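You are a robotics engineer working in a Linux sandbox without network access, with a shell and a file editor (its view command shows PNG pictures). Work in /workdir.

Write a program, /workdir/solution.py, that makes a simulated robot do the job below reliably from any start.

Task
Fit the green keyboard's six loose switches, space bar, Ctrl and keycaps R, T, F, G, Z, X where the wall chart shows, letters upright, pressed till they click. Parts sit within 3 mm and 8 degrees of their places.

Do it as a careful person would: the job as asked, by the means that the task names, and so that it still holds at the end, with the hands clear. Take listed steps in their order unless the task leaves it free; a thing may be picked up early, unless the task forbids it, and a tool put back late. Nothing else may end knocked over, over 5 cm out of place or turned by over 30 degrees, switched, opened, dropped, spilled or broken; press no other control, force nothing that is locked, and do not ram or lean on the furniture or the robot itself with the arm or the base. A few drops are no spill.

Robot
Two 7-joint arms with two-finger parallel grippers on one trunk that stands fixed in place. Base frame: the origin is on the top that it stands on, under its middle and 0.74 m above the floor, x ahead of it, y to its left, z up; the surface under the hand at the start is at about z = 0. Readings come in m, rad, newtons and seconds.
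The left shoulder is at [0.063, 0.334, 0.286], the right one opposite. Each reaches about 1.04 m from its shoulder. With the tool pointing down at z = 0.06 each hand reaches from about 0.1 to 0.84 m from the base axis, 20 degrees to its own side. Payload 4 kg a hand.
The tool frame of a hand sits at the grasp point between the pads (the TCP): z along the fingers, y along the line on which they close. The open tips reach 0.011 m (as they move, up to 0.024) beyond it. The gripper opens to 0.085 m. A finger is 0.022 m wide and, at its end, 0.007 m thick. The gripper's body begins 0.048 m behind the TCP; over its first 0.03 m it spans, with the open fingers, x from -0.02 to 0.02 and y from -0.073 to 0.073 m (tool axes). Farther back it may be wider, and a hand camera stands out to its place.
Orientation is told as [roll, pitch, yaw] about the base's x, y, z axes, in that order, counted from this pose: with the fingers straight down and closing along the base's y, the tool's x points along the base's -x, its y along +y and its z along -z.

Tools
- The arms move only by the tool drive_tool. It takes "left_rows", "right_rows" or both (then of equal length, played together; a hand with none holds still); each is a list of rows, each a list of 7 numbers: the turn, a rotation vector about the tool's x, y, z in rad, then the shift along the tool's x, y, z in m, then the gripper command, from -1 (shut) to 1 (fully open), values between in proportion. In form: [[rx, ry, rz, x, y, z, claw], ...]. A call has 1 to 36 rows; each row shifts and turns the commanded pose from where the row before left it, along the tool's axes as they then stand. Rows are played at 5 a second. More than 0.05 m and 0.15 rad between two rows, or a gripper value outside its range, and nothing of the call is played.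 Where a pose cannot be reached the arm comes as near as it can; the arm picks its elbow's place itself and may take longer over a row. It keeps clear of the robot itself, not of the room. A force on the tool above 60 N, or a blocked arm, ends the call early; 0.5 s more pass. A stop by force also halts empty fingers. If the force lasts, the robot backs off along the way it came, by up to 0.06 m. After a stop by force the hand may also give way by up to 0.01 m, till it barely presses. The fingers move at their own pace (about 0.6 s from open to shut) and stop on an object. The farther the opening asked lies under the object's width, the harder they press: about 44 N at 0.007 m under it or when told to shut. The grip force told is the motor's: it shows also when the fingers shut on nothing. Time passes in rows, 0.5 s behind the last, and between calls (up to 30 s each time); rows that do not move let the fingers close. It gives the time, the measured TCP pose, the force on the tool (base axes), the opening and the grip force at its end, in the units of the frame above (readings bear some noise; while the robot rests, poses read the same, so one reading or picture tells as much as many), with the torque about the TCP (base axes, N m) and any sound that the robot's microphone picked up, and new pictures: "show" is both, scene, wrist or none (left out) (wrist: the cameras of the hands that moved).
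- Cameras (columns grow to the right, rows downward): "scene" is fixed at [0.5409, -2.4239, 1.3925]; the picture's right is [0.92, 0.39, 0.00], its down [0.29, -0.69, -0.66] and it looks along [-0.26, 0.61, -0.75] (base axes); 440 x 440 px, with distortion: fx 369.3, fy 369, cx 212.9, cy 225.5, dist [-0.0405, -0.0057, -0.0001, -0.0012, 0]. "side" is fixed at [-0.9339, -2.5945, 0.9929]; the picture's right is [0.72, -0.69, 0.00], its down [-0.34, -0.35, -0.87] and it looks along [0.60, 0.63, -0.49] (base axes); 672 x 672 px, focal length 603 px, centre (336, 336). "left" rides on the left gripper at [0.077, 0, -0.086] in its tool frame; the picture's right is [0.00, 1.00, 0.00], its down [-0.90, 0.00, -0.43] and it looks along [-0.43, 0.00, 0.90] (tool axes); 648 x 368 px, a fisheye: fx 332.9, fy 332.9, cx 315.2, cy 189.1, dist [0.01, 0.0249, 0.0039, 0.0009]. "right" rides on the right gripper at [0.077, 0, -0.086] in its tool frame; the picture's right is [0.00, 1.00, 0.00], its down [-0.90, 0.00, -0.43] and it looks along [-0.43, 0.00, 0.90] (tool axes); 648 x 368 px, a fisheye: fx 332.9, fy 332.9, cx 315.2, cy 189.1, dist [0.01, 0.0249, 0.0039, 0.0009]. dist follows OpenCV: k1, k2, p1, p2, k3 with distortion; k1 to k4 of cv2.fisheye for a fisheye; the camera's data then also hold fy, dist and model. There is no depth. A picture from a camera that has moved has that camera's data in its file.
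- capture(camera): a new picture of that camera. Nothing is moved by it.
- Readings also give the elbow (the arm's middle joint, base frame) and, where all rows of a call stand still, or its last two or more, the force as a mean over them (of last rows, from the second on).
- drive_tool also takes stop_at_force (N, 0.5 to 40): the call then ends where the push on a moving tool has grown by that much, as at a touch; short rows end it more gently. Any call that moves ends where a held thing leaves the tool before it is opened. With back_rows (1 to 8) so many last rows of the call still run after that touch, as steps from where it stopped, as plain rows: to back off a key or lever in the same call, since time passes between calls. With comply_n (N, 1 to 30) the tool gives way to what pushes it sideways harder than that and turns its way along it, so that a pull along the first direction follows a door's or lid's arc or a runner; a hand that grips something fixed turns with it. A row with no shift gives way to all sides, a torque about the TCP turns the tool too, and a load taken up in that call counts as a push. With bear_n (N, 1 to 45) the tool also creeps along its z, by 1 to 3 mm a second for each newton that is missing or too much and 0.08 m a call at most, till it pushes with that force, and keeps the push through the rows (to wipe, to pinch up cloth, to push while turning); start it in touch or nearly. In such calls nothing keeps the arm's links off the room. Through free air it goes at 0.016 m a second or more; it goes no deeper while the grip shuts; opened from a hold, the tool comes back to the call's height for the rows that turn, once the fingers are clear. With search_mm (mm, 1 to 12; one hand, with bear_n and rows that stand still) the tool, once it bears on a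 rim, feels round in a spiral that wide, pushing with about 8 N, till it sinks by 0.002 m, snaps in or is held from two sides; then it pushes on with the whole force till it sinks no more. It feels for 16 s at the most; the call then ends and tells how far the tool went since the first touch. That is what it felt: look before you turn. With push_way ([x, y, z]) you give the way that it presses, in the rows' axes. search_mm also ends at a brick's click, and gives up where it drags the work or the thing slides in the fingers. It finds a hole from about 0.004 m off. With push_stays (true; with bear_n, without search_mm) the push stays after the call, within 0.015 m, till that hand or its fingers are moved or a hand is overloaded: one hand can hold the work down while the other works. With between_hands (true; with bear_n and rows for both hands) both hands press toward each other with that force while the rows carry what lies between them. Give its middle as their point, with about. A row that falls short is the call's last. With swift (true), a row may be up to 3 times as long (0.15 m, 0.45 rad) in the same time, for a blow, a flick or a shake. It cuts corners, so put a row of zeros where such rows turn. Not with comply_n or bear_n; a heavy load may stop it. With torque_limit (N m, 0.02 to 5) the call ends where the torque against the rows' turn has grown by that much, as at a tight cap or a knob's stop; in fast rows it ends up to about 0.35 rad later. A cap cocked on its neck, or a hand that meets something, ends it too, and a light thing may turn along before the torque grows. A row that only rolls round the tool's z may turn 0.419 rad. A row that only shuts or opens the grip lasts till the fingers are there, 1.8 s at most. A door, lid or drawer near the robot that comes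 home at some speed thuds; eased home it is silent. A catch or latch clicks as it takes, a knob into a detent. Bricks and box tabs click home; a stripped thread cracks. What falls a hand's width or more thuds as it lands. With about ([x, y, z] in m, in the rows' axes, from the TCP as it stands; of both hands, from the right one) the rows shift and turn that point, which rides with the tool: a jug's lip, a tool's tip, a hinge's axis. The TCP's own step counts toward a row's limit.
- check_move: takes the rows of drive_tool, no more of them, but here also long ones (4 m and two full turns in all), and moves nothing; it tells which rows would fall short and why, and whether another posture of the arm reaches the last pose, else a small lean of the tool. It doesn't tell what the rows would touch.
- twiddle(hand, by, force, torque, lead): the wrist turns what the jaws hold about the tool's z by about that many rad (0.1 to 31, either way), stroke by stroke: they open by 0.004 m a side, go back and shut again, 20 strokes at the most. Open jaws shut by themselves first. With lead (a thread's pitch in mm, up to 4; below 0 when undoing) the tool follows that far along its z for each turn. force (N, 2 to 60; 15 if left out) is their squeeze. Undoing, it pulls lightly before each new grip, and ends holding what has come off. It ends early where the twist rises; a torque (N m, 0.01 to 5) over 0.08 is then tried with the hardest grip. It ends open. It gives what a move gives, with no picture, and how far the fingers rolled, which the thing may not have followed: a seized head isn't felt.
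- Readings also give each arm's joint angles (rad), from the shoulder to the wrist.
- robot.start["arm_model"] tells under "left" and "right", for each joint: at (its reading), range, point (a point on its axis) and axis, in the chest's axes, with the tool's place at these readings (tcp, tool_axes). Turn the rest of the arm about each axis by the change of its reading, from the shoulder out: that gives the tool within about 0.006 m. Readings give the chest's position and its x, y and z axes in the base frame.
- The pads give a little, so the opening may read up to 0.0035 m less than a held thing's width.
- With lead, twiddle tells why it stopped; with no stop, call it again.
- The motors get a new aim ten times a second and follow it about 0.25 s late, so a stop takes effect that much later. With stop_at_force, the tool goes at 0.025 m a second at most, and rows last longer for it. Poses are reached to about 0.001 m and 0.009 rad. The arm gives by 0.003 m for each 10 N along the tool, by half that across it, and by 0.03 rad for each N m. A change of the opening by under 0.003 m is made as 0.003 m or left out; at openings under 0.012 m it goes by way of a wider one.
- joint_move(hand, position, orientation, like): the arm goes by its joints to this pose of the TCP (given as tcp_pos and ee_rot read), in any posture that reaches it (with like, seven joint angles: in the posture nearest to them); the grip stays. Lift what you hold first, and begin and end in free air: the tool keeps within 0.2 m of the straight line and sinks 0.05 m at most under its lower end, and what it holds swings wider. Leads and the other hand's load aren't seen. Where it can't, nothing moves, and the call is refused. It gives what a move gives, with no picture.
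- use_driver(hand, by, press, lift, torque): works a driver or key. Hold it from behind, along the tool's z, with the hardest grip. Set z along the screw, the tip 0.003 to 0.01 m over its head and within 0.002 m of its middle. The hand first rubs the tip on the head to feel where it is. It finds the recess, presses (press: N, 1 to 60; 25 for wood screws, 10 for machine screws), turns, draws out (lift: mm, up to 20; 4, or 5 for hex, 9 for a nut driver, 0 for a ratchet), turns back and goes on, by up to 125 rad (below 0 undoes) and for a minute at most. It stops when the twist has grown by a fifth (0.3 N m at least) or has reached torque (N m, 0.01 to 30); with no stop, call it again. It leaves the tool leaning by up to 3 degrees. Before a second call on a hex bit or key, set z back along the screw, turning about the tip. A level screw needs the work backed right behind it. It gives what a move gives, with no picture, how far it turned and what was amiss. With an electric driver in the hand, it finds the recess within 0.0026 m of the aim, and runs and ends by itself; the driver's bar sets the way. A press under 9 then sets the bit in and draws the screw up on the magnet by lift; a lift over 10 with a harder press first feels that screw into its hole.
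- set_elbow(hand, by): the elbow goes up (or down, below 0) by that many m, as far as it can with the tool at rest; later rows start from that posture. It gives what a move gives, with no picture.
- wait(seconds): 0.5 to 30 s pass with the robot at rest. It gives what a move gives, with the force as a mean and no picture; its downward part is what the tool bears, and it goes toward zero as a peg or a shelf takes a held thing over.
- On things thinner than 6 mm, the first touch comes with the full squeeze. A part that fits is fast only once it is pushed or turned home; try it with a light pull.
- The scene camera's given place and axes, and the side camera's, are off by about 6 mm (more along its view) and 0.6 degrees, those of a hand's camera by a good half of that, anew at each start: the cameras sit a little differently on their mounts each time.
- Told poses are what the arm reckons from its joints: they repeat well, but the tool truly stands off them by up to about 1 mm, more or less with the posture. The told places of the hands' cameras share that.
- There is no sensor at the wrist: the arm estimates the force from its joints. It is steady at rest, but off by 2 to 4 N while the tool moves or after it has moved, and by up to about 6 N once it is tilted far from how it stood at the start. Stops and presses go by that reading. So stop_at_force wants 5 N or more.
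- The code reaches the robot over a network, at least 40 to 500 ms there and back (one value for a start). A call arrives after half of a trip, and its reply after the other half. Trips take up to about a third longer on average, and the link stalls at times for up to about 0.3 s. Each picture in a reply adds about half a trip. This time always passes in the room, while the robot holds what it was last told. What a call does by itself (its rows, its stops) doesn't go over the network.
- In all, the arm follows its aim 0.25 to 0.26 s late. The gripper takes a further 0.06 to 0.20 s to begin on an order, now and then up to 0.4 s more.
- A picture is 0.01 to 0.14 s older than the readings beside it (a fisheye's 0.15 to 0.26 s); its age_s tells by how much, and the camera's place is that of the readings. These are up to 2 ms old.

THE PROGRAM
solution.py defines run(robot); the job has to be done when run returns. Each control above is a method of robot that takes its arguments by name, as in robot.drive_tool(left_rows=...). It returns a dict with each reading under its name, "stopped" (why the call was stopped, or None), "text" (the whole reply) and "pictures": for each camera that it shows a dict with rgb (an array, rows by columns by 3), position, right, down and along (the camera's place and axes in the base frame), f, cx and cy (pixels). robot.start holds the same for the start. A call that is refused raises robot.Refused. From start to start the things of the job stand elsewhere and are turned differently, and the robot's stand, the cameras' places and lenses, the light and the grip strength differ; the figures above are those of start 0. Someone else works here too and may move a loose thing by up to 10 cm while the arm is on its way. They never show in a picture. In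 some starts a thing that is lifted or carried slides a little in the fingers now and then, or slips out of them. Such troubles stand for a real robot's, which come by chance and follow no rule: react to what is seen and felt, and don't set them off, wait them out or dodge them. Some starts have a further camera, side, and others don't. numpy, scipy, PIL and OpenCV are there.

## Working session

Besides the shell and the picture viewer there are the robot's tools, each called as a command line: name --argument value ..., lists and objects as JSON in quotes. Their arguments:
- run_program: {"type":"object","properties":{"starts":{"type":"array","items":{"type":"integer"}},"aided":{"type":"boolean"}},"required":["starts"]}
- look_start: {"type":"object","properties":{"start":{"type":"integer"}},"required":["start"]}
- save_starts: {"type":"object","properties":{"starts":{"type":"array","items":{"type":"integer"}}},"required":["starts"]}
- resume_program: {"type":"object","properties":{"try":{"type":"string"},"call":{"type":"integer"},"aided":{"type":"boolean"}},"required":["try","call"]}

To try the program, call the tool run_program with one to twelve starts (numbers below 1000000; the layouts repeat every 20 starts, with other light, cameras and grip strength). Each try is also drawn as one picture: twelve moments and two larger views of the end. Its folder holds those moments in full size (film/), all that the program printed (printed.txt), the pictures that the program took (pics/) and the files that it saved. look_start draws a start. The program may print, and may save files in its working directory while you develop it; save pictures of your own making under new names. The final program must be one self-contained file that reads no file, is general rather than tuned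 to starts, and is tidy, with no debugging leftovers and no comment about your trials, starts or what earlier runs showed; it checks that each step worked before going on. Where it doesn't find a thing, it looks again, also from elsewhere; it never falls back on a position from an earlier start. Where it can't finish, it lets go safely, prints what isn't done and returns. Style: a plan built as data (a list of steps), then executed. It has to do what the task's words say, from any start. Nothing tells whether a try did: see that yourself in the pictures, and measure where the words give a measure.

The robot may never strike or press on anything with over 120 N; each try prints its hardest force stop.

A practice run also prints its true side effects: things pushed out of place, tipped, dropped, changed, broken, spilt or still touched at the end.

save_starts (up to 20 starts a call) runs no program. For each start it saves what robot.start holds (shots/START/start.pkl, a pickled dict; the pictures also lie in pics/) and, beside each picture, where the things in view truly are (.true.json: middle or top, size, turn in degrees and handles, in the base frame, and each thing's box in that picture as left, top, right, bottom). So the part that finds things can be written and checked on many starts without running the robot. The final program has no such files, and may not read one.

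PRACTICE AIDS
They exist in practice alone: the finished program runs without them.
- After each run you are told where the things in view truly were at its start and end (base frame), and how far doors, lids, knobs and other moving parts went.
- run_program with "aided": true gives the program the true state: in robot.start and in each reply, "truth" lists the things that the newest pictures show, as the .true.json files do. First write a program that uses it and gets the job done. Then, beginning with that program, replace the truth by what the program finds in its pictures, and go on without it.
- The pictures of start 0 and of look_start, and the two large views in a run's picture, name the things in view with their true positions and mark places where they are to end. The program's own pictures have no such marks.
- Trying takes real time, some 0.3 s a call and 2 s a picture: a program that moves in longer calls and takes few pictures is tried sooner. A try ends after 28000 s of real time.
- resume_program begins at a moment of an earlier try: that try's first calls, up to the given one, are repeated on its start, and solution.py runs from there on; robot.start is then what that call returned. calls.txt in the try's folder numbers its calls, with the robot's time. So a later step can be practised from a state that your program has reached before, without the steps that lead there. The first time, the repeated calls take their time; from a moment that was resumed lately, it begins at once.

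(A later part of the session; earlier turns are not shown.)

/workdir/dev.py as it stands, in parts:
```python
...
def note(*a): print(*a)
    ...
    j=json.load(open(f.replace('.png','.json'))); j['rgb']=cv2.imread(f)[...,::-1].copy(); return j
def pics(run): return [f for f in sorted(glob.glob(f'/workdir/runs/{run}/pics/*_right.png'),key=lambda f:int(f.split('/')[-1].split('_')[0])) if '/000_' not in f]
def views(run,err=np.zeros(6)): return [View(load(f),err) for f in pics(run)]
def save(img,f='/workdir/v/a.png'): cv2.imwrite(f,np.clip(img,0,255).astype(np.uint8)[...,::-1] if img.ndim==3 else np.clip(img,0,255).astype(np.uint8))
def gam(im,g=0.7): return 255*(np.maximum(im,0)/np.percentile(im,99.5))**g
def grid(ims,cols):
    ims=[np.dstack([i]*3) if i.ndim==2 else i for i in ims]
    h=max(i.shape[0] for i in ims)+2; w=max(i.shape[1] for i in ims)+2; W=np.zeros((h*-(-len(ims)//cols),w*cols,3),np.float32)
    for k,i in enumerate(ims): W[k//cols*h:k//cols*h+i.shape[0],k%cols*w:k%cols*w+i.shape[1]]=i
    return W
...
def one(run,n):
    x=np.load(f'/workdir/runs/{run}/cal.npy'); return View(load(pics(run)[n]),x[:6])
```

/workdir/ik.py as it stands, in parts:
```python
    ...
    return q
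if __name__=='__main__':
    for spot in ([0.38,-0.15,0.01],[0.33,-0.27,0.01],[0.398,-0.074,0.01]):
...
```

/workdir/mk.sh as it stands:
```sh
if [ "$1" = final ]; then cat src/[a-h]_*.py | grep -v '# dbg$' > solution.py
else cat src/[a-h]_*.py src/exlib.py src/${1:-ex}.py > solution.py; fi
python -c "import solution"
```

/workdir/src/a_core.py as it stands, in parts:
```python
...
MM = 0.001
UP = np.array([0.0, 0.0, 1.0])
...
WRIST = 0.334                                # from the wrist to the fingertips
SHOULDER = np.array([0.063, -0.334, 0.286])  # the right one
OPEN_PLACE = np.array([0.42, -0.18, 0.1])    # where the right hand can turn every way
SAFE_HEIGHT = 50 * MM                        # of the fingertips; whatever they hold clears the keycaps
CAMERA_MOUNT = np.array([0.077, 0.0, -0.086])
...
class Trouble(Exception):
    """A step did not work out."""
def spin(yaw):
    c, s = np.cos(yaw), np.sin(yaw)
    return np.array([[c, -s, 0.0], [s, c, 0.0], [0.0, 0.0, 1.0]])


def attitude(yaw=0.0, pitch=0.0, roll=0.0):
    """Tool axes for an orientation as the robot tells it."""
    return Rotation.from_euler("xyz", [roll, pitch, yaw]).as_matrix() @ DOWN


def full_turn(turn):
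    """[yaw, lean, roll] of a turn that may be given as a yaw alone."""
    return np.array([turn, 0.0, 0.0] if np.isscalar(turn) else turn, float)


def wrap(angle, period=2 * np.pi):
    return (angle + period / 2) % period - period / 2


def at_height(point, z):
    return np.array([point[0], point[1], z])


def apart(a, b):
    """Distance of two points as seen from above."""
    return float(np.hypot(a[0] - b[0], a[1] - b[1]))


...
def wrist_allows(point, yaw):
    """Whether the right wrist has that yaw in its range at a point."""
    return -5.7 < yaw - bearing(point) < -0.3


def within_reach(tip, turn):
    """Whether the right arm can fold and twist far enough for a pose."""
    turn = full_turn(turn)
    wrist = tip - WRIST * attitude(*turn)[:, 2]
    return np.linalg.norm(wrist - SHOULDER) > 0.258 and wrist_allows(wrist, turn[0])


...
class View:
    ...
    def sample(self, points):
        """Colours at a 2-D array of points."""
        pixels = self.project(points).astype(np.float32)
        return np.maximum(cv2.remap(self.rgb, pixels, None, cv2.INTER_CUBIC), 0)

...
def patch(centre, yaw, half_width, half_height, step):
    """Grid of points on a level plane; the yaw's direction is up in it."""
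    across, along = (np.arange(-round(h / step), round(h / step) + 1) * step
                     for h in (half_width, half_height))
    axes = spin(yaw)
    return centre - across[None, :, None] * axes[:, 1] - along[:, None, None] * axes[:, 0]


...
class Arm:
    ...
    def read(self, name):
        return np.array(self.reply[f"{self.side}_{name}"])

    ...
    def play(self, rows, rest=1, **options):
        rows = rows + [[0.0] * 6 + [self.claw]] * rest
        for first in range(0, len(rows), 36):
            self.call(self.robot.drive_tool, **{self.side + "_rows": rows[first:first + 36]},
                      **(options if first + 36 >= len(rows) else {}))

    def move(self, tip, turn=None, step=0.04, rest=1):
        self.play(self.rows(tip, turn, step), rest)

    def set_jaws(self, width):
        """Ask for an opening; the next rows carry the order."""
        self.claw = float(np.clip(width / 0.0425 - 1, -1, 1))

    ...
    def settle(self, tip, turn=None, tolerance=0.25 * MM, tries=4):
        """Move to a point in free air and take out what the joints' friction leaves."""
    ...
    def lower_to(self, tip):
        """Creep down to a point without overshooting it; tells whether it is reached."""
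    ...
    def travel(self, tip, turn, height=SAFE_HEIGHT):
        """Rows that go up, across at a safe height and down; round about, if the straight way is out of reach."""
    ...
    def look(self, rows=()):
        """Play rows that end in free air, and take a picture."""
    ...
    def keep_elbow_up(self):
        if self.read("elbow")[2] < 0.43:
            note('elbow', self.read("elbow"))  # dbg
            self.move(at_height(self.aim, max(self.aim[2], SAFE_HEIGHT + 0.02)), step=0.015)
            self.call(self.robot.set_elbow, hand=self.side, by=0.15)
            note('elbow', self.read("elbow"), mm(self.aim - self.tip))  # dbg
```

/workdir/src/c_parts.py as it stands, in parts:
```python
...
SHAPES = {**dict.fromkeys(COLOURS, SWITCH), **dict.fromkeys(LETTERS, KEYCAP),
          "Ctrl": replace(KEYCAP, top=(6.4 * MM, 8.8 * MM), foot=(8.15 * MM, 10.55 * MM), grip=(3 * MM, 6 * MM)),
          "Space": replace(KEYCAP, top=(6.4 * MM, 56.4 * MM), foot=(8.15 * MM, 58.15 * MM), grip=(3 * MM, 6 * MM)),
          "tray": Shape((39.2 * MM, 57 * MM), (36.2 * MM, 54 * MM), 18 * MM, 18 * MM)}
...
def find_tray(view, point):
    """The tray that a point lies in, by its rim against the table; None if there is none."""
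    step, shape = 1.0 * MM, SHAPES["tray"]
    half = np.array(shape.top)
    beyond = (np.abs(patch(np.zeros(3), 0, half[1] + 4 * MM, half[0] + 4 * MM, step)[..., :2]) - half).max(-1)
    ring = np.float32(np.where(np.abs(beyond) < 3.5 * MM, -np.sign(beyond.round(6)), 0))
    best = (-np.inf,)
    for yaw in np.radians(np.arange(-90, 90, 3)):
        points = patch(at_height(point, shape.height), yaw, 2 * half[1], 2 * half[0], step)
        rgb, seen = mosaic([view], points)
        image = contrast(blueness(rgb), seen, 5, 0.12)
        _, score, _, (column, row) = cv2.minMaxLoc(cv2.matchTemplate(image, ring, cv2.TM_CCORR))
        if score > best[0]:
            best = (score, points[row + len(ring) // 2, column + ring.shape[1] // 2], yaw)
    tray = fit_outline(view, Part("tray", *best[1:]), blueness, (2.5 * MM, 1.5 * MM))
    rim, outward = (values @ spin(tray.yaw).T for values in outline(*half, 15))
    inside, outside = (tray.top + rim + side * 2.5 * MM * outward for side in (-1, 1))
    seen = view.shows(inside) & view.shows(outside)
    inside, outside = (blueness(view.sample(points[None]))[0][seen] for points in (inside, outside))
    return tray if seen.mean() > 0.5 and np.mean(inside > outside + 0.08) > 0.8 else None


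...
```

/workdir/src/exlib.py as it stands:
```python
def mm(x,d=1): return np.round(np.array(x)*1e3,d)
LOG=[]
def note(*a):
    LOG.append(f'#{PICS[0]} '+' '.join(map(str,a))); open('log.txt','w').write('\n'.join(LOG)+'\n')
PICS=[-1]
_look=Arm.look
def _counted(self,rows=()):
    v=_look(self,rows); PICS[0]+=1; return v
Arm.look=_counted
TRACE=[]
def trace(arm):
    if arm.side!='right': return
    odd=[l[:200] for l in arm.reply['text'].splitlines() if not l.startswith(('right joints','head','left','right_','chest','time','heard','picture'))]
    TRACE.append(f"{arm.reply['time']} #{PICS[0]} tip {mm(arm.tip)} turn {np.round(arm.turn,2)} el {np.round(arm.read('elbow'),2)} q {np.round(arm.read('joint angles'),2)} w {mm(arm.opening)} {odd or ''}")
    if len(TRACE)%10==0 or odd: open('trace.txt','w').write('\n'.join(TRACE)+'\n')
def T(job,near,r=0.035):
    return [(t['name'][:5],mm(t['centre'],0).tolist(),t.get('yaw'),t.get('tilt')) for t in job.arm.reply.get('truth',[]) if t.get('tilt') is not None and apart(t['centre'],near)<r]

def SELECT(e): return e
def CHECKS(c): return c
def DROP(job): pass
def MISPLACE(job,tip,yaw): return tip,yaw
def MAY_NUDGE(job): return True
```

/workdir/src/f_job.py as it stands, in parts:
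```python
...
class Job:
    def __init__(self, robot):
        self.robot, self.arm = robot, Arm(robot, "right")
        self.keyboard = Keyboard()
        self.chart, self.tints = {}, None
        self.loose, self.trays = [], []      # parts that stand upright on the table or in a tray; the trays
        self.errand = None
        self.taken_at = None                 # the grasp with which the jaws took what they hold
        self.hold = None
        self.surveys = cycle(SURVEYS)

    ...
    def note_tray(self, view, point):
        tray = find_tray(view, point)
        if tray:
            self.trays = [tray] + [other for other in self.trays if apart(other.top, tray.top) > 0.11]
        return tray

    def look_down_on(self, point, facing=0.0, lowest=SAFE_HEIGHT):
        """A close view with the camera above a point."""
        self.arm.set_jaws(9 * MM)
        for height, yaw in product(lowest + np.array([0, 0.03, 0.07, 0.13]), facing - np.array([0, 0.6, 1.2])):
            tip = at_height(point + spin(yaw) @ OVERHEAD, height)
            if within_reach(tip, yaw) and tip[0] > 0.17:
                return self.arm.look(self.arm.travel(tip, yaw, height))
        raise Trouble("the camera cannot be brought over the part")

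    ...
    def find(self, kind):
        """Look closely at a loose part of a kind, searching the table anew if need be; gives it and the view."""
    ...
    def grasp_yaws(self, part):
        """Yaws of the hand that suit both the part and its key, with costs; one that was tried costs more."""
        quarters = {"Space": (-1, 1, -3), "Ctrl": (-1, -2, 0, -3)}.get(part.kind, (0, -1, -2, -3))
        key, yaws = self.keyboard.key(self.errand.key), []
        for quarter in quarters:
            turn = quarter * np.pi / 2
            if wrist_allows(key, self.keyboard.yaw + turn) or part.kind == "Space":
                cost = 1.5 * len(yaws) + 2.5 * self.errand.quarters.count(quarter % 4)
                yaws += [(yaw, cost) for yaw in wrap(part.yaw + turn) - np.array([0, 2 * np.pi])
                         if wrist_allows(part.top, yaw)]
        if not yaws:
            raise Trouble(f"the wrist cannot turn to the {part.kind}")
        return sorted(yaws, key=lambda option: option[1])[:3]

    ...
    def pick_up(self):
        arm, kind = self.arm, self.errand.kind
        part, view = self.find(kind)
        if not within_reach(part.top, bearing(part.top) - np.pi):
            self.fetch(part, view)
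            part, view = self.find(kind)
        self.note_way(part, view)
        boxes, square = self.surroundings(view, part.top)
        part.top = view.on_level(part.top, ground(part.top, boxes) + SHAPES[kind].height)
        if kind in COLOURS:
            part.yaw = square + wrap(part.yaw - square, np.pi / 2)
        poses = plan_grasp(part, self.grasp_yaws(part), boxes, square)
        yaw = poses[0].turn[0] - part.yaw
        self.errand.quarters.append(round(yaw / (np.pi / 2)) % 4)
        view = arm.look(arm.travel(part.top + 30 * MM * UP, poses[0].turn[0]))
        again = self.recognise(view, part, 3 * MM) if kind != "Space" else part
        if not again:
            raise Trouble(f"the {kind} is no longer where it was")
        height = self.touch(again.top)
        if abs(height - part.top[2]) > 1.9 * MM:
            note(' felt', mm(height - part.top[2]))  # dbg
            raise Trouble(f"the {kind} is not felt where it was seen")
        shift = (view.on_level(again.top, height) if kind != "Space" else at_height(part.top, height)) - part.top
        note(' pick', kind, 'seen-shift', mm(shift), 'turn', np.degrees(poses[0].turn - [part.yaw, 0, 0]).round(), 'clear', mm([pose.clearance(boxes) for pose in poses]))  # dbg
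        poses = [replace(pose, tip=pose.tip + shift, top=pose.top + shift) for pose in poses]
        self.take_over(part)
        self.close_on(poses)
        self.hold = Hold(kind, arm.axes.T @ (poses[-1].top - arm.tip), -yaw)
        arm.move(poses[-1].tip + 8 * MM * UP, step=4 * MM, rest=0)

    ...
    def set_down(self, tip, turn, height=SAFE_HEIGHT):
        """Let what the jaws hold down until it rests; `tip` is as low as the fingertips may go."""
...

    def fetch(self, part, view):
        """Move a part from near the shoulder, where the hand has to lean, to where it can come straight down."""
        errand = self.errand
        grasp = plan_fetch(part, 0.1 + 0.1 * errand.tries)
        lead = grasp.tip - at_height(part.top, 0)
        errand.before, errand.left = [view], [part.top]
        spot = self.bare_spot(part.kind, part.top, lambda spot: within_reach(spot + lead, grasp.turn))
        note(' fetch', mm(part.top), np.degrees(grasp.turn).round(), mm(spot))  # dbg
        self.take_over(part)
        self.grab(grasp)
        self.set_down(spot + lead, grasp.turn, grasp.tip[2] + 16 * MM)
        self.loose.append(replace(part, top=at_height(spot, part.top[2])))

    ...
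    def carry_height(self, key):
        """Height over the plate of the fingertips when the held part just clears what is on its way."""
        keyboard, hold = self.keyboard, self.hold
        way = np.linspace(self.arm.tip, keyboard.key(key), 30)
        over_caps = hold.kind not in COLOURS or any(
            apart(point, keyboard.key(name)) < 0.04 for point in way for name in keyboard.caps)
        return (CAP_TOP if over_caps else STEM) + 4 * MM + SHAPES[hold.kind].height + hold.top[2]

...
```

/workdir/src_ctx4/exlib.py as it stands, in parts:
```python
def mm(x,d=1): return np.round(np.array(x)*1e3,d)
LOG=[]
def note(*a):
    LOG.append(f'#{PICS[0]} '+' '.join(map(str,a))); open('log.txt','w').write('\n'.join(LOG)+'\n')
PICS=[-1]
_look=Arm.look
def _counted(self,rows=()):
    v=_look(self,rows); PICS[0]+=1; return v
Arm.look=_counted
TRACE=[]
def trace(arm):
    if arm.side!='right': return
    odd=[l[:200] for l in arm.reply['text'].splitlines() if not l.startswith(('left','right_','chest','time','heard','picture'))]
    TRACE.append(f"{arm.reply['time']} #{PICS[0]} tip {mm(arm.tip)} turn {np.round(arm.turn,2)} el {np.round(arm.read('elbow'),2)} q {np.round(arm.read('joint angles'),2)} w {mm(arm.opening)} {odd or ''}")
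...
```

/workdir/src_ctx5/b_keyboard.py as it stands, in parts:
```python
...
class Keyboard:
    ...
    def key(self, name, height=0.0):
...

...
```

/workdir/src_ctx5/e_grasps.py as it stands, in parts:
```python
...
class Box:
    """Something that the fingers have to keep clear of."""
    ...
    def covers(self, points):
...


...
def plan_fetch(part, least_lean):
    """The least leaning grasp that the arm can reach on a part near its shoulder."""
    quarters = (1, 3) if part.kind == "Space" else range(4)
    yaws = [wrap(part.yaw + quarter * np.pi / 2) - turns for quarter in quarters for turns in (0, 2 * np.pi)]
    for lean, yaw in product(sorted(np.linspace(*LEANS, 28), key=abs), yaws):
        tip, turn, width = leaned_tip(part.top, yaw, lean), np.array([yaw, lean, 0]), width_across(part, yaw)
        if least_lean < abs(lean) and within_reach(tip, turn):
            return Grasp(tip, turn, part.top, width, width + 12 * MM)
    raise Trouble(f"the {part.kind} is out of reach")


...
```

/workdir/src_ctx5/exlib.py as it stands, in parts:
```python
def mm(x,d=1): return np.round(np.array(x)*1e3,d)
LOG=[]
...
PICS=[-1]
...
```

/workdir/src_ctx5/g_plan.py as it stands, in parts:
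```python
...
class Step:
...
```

View /workdir/v/a.png

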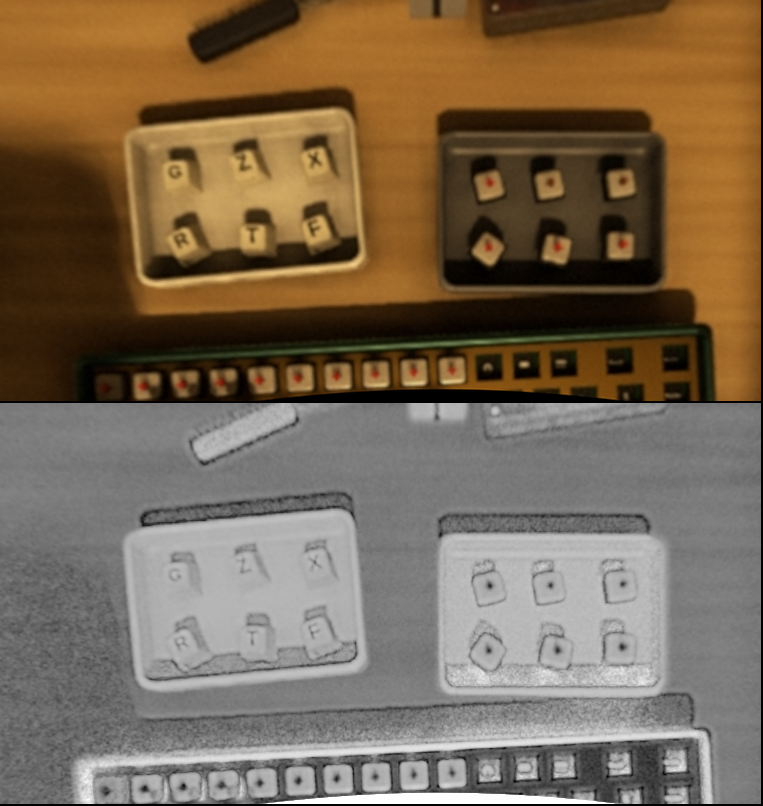

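```bash
cd /workdir; cp -r src src_ctx6; python - <<'E'
import re
def sub(f,a,b):
    s=open(f).read(); assert s.count(a)==1,(f,a,s.count(a)); open(f,'w').write(s.replace(a,b))
sub('src/a_core.py','''SHOULDER = np.array([0.063, -0.334, 0.286])  # the right one
''','''SHOULDER = np.array([0.063, -0.334, 0.286])  # the right one
REACH = (0.258, 0.715)                       # of the wrist from the shoulder, with the elbow free of its stops
''')
sub('src/a_core.py','''def within_reach(tip, turn):
    """Whether the right arm can fold and twist far enough for a pose."""
    turn = full_turn(turn)
    wrist = tip - WRIST * attitude(*turn)[:, 2]
    return np.linalg.norm(wrist - SHOULDER) > 0.258 and wrist_allows(wrist, turn[0])
''','''def stretch(tip, turn=0.0):
    """How far the right wrist is from its shoulder in a pose."""
    return np.linalg.norm(tip - WRIST * attitude(*full_turn(turn))[:, 2] - SHOULDER)


def within_reach(tip, turn):
    """Whether the right arm can stretch, fold and twist for a pose, with its camera clear of the left arm's foot."""
    axes = attitude(*full_turn(turn))
    return (REACH[0] < stretch(tip, turn) < REACH[1] and wrist_allows(tip - WRIST * axes[:, 2], full_turn(turn)[0])
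            and apart(tip + axes @ CAMERA_MOUNT, SHOULDER * [1, -1, 1]) > 0.085)
''')
sub('src/a_core.py','''        if self.read("elbow")[2] < 0.43:
''','''        if self.read("elbow")[2] < 0.43 and stretch(self.tip) < 0.66:
''')
sub('src/c_parts.py','''    return tray if seen.mean() > 0.5 and np.mean(inside > outside + 0.08) > 0.8 else None''',
'''    return tray if seen.mean() > 0.5 and np.mean(inside > outside + 0.08) > 0.96 - 0.22 * seen.mean() else None''')
sub('src/f_job.py','''        for height, yaw in product(lowest + np.array([0, 0.03, 0.07, 0.13]), facing - np.array([0, 0.6, 1.2])):''',
'''        for height, yaw in product(lowest + np.array([0, 0.03, 0.07, 0.13]), facing - np.array([0, 0.6, 1.2, 1.8])):''')
sub('src/f_job.py','''            if wrist_allows(key, self.keyboard.yaw + turn) or part.kind == "Space":''',
'''            if within_reach(key, self.keyboard.yaw + turn) or part.kind == "Space":''')
sub('src/f_job.py','''            self.fetch(part, view)
            part, view = self.find(kind)
''','''            tray = self.note_tray(view, part.top)
            self.draw_nearer(tray) if tray else self.fetch(part, view)
            part, view = self.find(kind)
''')
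sub('src/f_job.py','''    def fetch(self, part, view):
        """Move a part from near the shoulder, where the hand has to lean, to where it can come straight down."""''',
'''    def draw_nearer(self, tray):
        """Slide a tray by its nearest wall until its parts are within reach; it may not go far."""
        arm, (length, width) = self.arm, SHAPES["tray"].top
        inside = [part for part in self.loose if Box(tray.top, tray.yaw, (length, width)).covers(part.top)]
        walls = np.array([[length, 0, 0], [-length, 0, 0], [0, width, 0], [0, -width, 0]]) @ spin(tray.yaw).T
        wall = min(walls, key=lambda wall: wall @ (tray.top - SHOULDER) / np.linalg.norm(wall))
        outward = wall / np.linalg.norm(wall)
        ways = [way for way in np.arange(5 * MM, self.tray_leeway, MM)
                if all(stretch(part.top + way * outward) < REACH[1] - 7 * MM for part in inside)]
        if not ways:
            raise Trouble("the tray is out of reach")
        tip = tray.top + wall - 1.5 * MM * outward - 3.2 * MM * UP
        yaw = wrap(np.arctan2(outward[1], outward[0]) + np.pi, np.pi) - np.pi / 2
        arm.set_jaws(10 * MM)
        arm.play(arm.travel(tip + 8 * MM * UP, yaw), 0)
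        arm.settle(tip + 6 * MM * UP, tolerance=0.6 * MM)
        if not arm.lower_to(tip):
            raise Trouble("the fingers do not get astride the tray's wall")
        self.tray_leeway -= ways[0]
        for part in inside:
            part.top = part.top + ways[0] * outward
        note(' tray', mm(tip), mm(ways[0] * outward), round(yaw, 2))  # dbg
        arm.move(tip + (ways[0] + 3.5 * MM) * outward, step=2 * MM, rest=0)
        arm.move(tip + ways[0] * outward, step=2 * MM, rest=0)
        arm.move(arm.aim + 12 * MM * UP, step=4 * MM, rest=0)

    def fetch(self, part, view):
        """Move a part from where the hand has to lean to reach it to where it can come straight down."""''')
sub('src/f_job.py','''        self.set_down(spot + lead, grasp.turn, grasp.tip[2] + 16 * MM)
''','''        self.set_down(spot + lead, grasp.turn, grasp.tip[2] + (16 * MM if stretch(part.top) < 0.3 else SAFE_HEIGHT))
''')
sub('src/f_job.py','''        self.errand = None
''','''        self.tray_leeway = 42 * MM           # by how much a tray may still be slid
        self.errand = None
''')
sub('src/e_grasps.py','on a part near its shoulder.','on a part very near its shoulder or very far from it.')
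E
for r in runs/026_start*; do echo $r; grep -n "DROPPED\| == \|TROUBLE\|press" $r/log.txt | awk '/DROPPED/{d=1} / == /{if($5=="0"){printf "\n  %s %s: ",$3,$4}} /DROPPED/{printf "D "} /TROUBLE/{ if($3!="dropped") printf "[%s %s %s %s %s %s] ",$3,$4,$5,$6,$7,$8} /snap/{printf "OK"}'; echo; done
```

```text
runs/026_start112

  R R: [it does not sit on its] [R did not click home [241.2] [R did not click home [241.4] [it does not sit on its] [the right arm stopped: stopped in] 
  F F: OK
  red 0: D [the right arm stopped: stopped in] [the jaws closed on nothing [329.] [the jaws closed on nothing [345.6] [the red is out of reach] 
  Z Z: D OK
runs/026_start113

  R R: [something is in the fingers' way] OK
  T T: OK
  brown Home: D [the jaws closed on nothing [387.7] [the jaws closed on nothing [381.8] [the jaws closed on nothing [397.6] [the jaws closed on nothing [402.2] 
  G G: D [the jaws closed on nothing [404.2] OK
  Ctrl Ctrl: [the jaws closed on nothing [] D [the right arm stopped: stopped in] OK
runs/026_start114

  T T: OK
  F F: OK
  red -: D OK
  G G: D OK
  Ctrl Ctrl: D OK
  brown O: D [the jaws closed on nothing [429.4] [the jaws closed on nothing [430.4] [the jaws closed on nothing [430.7] OK
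  Z Z: D [the Z is not felt where] [the Z is not felt where] [the Z is not felt where] [the Z is not felt where] 
runs/026_start115

  T T: OK
  F F: OK
  red -: D [the switch does not sink into] OK
  G G: D [the jaws closed on nothing [402.8] [the jaws closed on nothing [435.3] [the jaws closed on nothing [402.8] [the jaws closed on nothing [435.6] 
  Space Space: D OK
  brown O: D OK
  Z Z: D OK
runs/026_start116

  F F: OK
  G G: OK
  brown Home: D [the brown is not felt where] [the brown is not felt where] [the brown is not felt where] [the brown is not felt where] 
  Z Z: D [the jaws closed on nothing [381.6] [the jaws closed on nothing [364.5] [the jaws closed on nothing [383.3] [the jaws closed on nothing [363.8] 
  Ctrl Ctrl: D [the Ctrl is no longer where] OK
  brown O: [the brown is not felt where] [something is in the fingers' way] [the brown is not felt where] [the jaws closed on nothing [397.3] [the brown is no longer where] 
  X X: D [the jaws closed on nothing [383.5] [the jaws closed on nothing [382.1] [the jaws closed on nothing [441.4] OK
runs/026_start117

  T T: OK
  F F: OK
  red 0: D [the jaws closed on nothing [375.8] [the right arm stopped: stopped in] [the right arm stopped: stopped in] OK
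  G G: D [something is in the fingers' way] [something is in the fingers' way] [something is in the fingers' way] [something is in the fingers' way] 
runs/026_start118

  R R: [the right arm stopped: a pose] [the right arm stopped: a pose] [the right arm stopped: a pose] [the right arm stopped: a pose] [the right arm stopped: a pose] 
  F F: [the right arm stopped: a pose] [the right arm stopped: a pose] [the right arm stopped: a pose] [the right arm stopped: a pose] [the right arm stopped: a pose] 
  red 0: [the right arm stopped: a pose] [the right arm stopped: a pose] [the right arm stopped: a pose] [the right arm stopped: a pose] [the right arm stopped: a pose] 
  G G: [the right arm stopped: a pose] [the right arm stopped: a pose] [the right arm stopped: a pose] [the right arm stopped: a pose] [the right arm stopped: a pose] 
  Space Space: [the right arm stopped: a pose] [the right arm stopped: a pose] [the right arm stopped: a pose] [the right arm stopped: a pose] [the right arm stopped: a pose] 
  red =: [the right arm stopped: a pose] [the right arm stopped: a pose] [the right arm stopped: a pose] [the right arm stopped: a pose] [the right arm stopped: a pose] 
  X X: [the right arm stopped: a pose] [the right arm stopped: a pose] [the right arm stopped: a pose] [the right arm stopped: a pose] [the right arm stopped: a pose] 
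runs/026_start119

  R R: [something is in the fingers' way] [something is in the fingers' way] [it does not sit on its] [the right arm stopped: stopped in] [the right arm stopped: stopped in] 
  T T: OK
  red -: D OK
  F F: D OK
  Ctrl Ctrl: D [the right arm stopped: stopped in] [the jaws closed on nothing [179.5] [the jaws closed on nothing [173.5] [the jaws closed on nothing [195.2] 
  brown Home: D [the jaws closed on nothing [299.1] [the jaws closed on nothing [367.7] [the jaws closed on nothing [298.7] [the jaws closed on nothing [297.1] 
  G G: D [the jaws closed on nothing [386.6] [the jaws closed on nothing [386.8] OK
runs/026_start126

  F F: [it does not sit on its] OK
  G G: OK
  red -: D [the jaws closed on nothing [376.] [the jaws closed on nothing [408.5] [the jaws closed on nothing [316.4] [the right arm stopped: stopped in] 
  Z Z: D OK
  Space Space: D [it does not sit on its] [the Space does not come to] OK
runs/026_start130

  R R: [something is in the fingers' way] OK
  G G: OK
  red Back: D [the red is not felt where] [the red is not felt where] [the red is not felt where] [the red is not felt where] 
  Z Z: D [the right arm stopped: stopped in] OK
  Ctrl Ctrl: D [the right arm stopped: a pose] OK
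  brown Home: D OK
```

```bash
cd /workdir; sed -i 's/yaw = wrap(np.arctan2(outward\[1\], outward\[0\]) + np.pi, np.pi) - np.pi \/ 2/yaw = wrap(np.arctan2(outward[1], outward[0]), np.pi) - np.pi \/ 2/' src/f_job.py
cat > drops.py <<'E'
exec(open('/workdir/dev.py').read())
import re
def drops(pat='026_*'):
    out=[]
    for r in sorted(glob.glob('/workdir/runs/'+pat)):
        run=r.split('/')[-1]; kind=None
        for l in open(r+'/log.txt'):
            w=l.split()
            if len(w)>2 and w[1]=='==': kind=w[2]
            if 'DROPPED' in l:
                n=int(w[0][1:]); tip=np.array([float(x) for x in re.findall(r'-?[\d.]+',l[l.index('['):])])*MM
                out.append((run,kind,n,tip))
    return out
if __name__=='__main__':
    D=drops(); print(len(D))
    ims=[]
    for run,kind,n,tip in D:
        v=one(run,n+1)
        im=np.ascontiguousarray(gam(v.sample(patch(at_height(tip,0.012),0,0.05,0.05,0.0004))))
        cv2.putText(im,f'{run[-3:]} {kind} #{n+1}',(3,14),0,0.5,(255,255,0),1); ims.append(im)
    save(grid(ims[:20],5),'/workdir/v/a.png'); save(grid(ims[20:],5),'/workdir/v/b.png')
E
python drops.py; ls runs/026_start113/pics | head -8
```

```text
33
000_left.json
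000_left.png
000_right.json
000_right.png
000_scene.json
000_scene.png
000_side.json
000_side.png<string>:11: RuntimeWarning: invalid value encountered in divide
<string>:10: RuntimeWarning: invalid value encountered in cast
```

View /workdir/v/a.png

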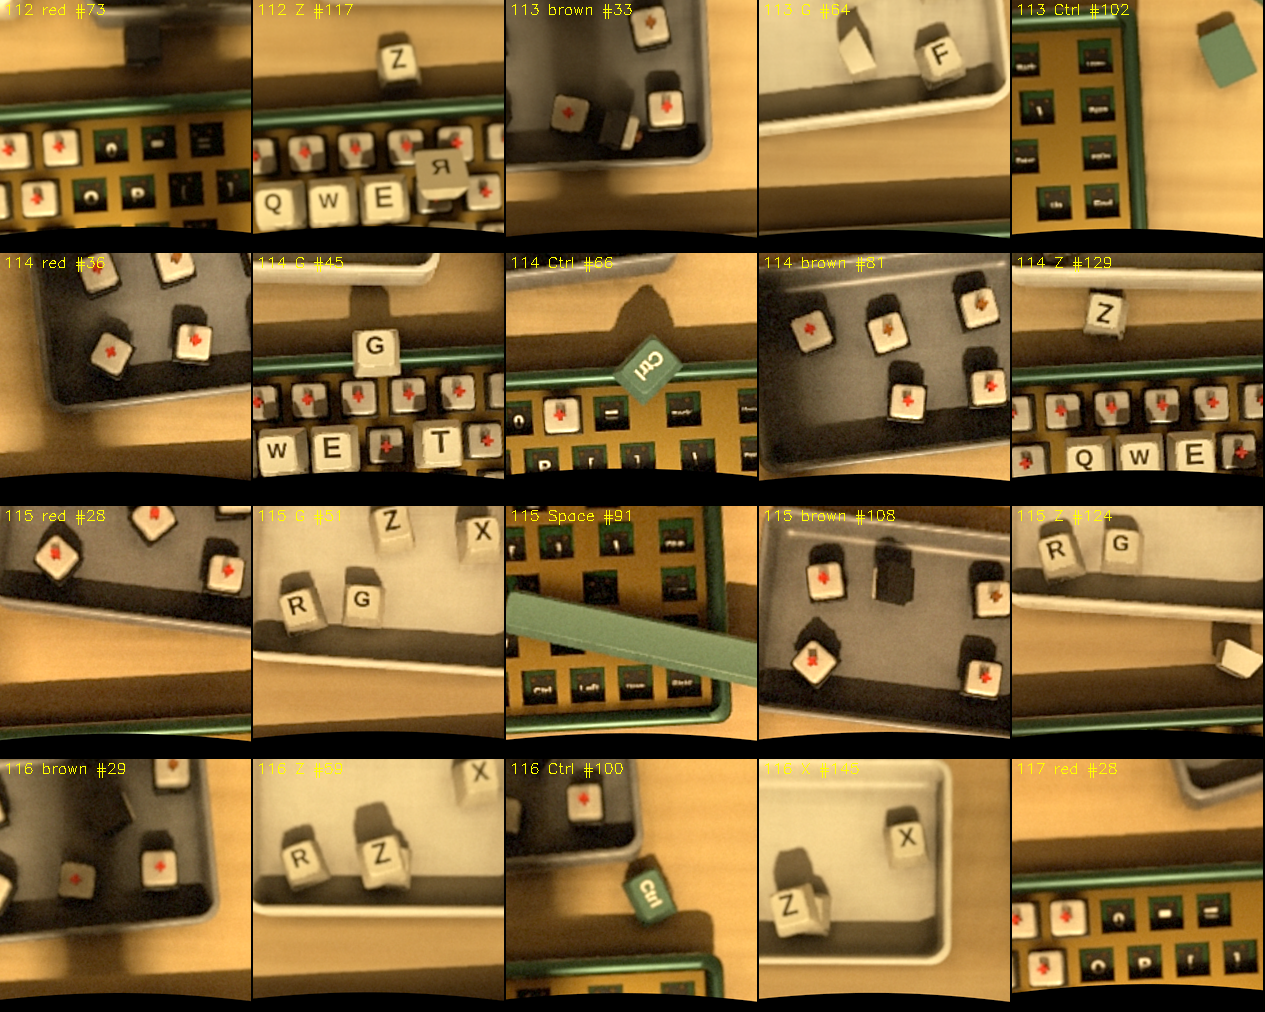

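View /workdir/v/b.png

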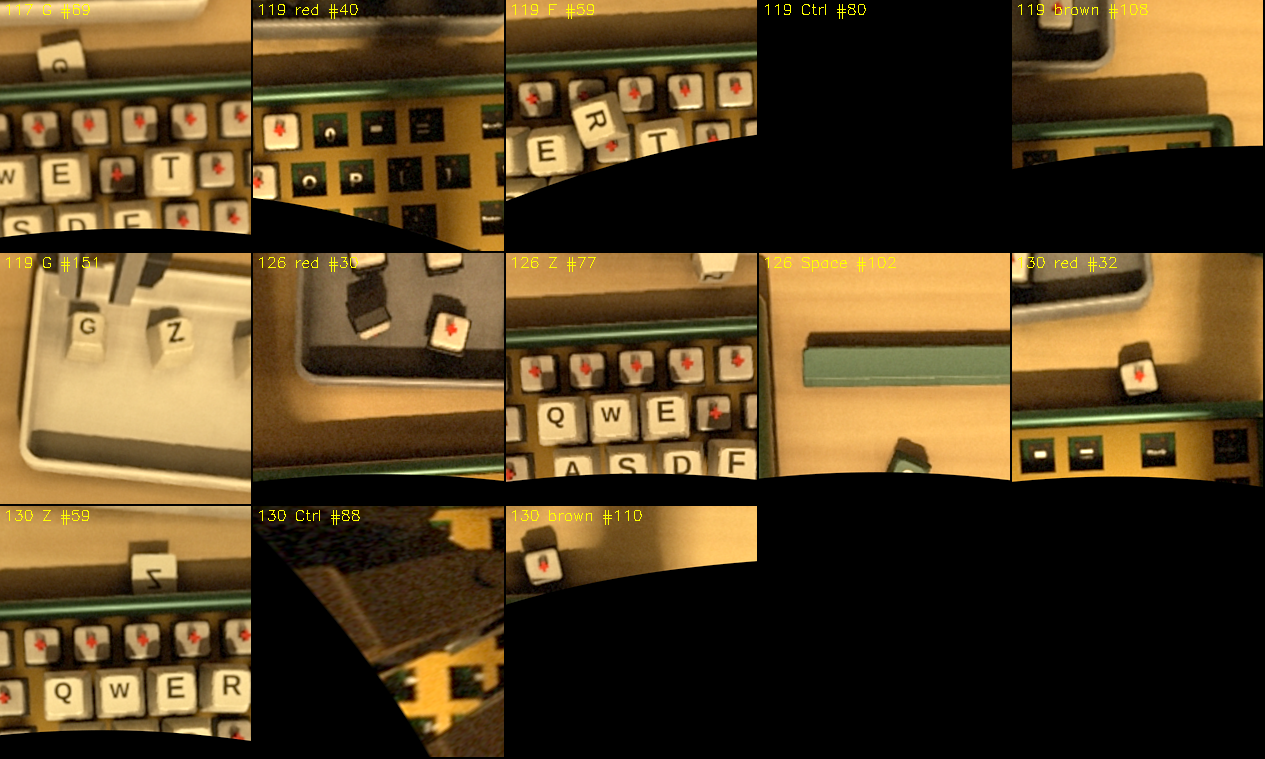

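```bash
cd /workdir; for r in runs/02[1-6]*; do [ -f $r/log.txt ] || continue; n=$(grep -c " shut " $r/log.txt); echo "$r picks=$n: $(grep -B1 'stopped in\|left the jaws' $r/log.txt | grep -v TROUBLE | grep -v '^--' | awk '{printf "%s ",$2}')"; done; grep -h "stopped in" runs/026*/log.txt | cut -c1-260 | head -20
```

```text
runs/021_start60 picks=11: 
runs/021_start74 picks=13: [-0.5 X 
runs/022_start60 picks=13: 
runs/022_start70 picks=13: shut shut 
runs/022_start74 picks=14: 
runs/023_start62 picks=7: lump 
runs/023_start63 picks=9: 
runs/024_start47 picks=16: 
runs/024_start70 picks=18: shut 
runs/024_start74 picks=16: kb 
runs/024_start81 picks=16: shut 
runs/024_start84 picks=14: 
runs/024_start86 picks=12: 
runs/025_start100 picks=14: 
runs/025_start101 picks=14: 
runs/025_start102 picks=14: 
runs/025_start103 picks=14: 
runs/025_start104 picks=14: 
runs/025_start105 picks=14: 
runs/025_start106 picks=14: 
runs/025_start107 picks=14: 
runs/025_start108 picks=14: 
runs/025_start109 picks=14: 
runs/025_start110 picks=14: 
runs/025_start111 picks=14: 
runs/026_start112 picks=7: astray lump 
runs/026_start113 picks=7: astray 
runs/026_start114 picks=11: 
runs/026_start115 picks=12: 
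runs/026_start116 picks=8: 
runs/026_start117 picks=6: down hold 
runs/026_start118 picks=0: 
runs/026_start119 picks=10: astray == astray 
runs/026_start126 picks=9: hold 
runs/026_start130 picks=11: shut 
#62 TROUBLE the right arm stopped: stopped in row 2 (right hand): the held thing left the tool; the commanded pose is now the measured one [242.7 138.7  25.4] 
#81 TROUBLE the right arm stopped: stopped in row 2 (right hand): the held thing left the tool; the commanded pose is now the measured one [ 332.3 -116.5    1.5] 
#107 TROUBLE the right arm stopped: stopped in row 2 (right hand): the held thing left the tool; the commanded pose is now the measured one [ 323.1 -102.6    0.4] 
#41 TROUBLE the right arm stopped: stopped in row 2 (right hand): the held thing left the tool; the commanded pose is now the measured one [449.3 -78.5  10.3] 
#59 TROUBLE the right arm stopped: stopped in row 8 (right hand): the held thing left the tool; the commanded pose is now the measured one [314.4  96.9  23. ] 
#29 TROUBLE the right arm stopped: stopped in row 2 (right hand): the held thing left the tool; the commanded pose is now the measured one [249.5 146.2  25.4] 
#29 TROUBLE the right arm stopped: stopped in row 7 (right hand): the held thing left the tool; the commanded pose is now the measured one [276.4 147.1  50. ] 
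#85 TROUBLE the right arm stopped: stopped in row 2 (right hand): the held thing left the tool; the commanded pose is now the measured one [198.4 156.3  24.2] 
#72 TROUBLE the right arm stopped: stopped in row 1 (right hand): the held thing left the tool; the commanded pose is now the measured one [317.  -23.5  25.6] 
#72 TROUBLE the right arm stopped: stopped in row 20 (right hand): the held thing left the tool; the commanded pose is now the measured one [211.  226.7  42. ] 
```

```bash
cd /workdir; cat > src/ex_scan.py <<'E'
import pickle
RNG=[None]; REC=[]; KNOWN=[]
AROUND=np.array([(0.012,0.036,0),(-0.022,0.02,0),(-0.012,-0.036,0),(0.022,-0.02,0)])
def rng(job):
    if RNG[0] is None: RNG[0]=np.random.default_rng(int(abs(job.arm.mount_error[0])*1e9))
    return RNG[0]
def things(job): return [t for t in job.arm.reply.get('truth',[]) if t.get('tilt') is not None and ('switch' in t['name'] or 'keycap' in t['name'] or 'space' in t['name'])]
def tile(job,point,h):
    arm=job.arm; v=job.look_down_on(point,lowest=h); idx=[PICS[0]]; tr=things(job); tip=arm.tip; yaw=arm.turn[0]
    for o in AROUND:
        p=tip+spin(yaw)@o
        if within_reach(p,yaw): arm.look(arm.rows(p,yaw,0.03)); idx.append(PICS[0]); tr+=[t for t in things(job) if all(apart(t['centre'],u['centre'])>0.002 or abs(t['centre'][2]-u['centre'][2])>0.002 for u in tr)]
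    return idx,tr
def drop_and_scan(job,e):
    job.errand=e; arm=job.arm; r=rng(job); note('==',e.kind,e.key,0,arm.reply['time'])
    arm.keep_elbow_up()
    if not KNOWN: KNOWN.extend(np.array(t['centre']) for t in job.robot.start['truth'])
    job.pick_up()
    f=r.uniform(0.0,1.0)
    tip=job.keyboard.key(e.key,job.carry_height(e.key)); turn=job.keyboard.yaw+wrap(-job.hold.yaw+np.pi-0.5)-np.pi+0.5
    if e.kind=='Space': turn=arm.turn[0]+wrap(turn-arm.turn[0],np.pi)
    rows=arm.travel(at_height(arm.aim+(tip-arm.aim)*f,tip[2]),arm.turn[0]+(turn-arm.turn[0])*f,tip[2])
    arm.set_jaws(arm.opening+6*MM)
    for row in rows[-1:]: row[6]=arm.claw
    try: arm.play(rows,2)
    except Trouble: pass
    note('DROPPED',round(f,2),mm(arm.tip)); job.taken_at=None; at=arm.tip
    hi,tr=tile(job,at,0.10)
    word={'Space':'space','Ctrl':'control','red':'red','brown':'brown'}.get(e.kind,'letter')
    new=[t for t in tr if word in t['name'] and all(np.linalg.norm(np.array(t['centre'])-k)>0.004 for k in KNOWN)]
    it=max(new,key=lambda t:min(np.linalg.norm(np.array(t['centre'])-k) for k in KNOWN),default=None)
    KNOWN.extend(np.array(t['centre']) for t in tr)
    lo=None
    if it: lo,tr2=tile(job,np.array(it['centre']),0.05)
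    note(' it',it and (mm(it['centre'],0).tolist(),it['tilt']))
    REC.append(dict(kind=e.kind,at=at,hi=hi,lo=lo,truth=tr,it=it,loose=[(p.kind,p.top,p.yaw) for p in job.loose],trays=[(p.top,p.yaw) for p in job.trays],kb=(job.keyboard.centre,job.keyboard.yaw),tints=job.tints))
    pickle.dump(REC,open('rec.pkl','wb'))
_exec=execute
def execute(job,plan):
    if plan and plan[0].action is Job.fit:
        r=rng(job); sw=[plan[i] for i in sorted(r.choice(6,4,replace=False))]; le=[plan[8+i] for i in sorted(r.choice(6,4,replace=False))]
        green=plan[6+r.integers(2)]
        for s in [le[0],sw[0],le[1],sw[1],green,sw[2],le[2],sw[3],le[3]]:
            if job.arm.reply['time']<650: _exec(job,[Step(s.name,drop_and_scan,s.arguments,1)])
        return []
    return _exec(job,plan)
def CHECKS(c): return []
def _noway(self,part,view): pass
Job.note_way=_noway
E
sh mk.sh ex_scan; python chk.py
```

```text
undefined kind top
unused whole patterns
unused ring socket_edges
unused eye fit_outline
unused rgb genexpr
unused colour chart_marks
unused key tints
unused paper tints
unused wall tray_boxes
unused cost grasp_yaws
unused v tile
unused word drop_and_scan
unused tr2 drop_and_scan
[1207, 1352, 1416, 1499, 1535, 1547, 1636, 1734, 1846] 1947
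```

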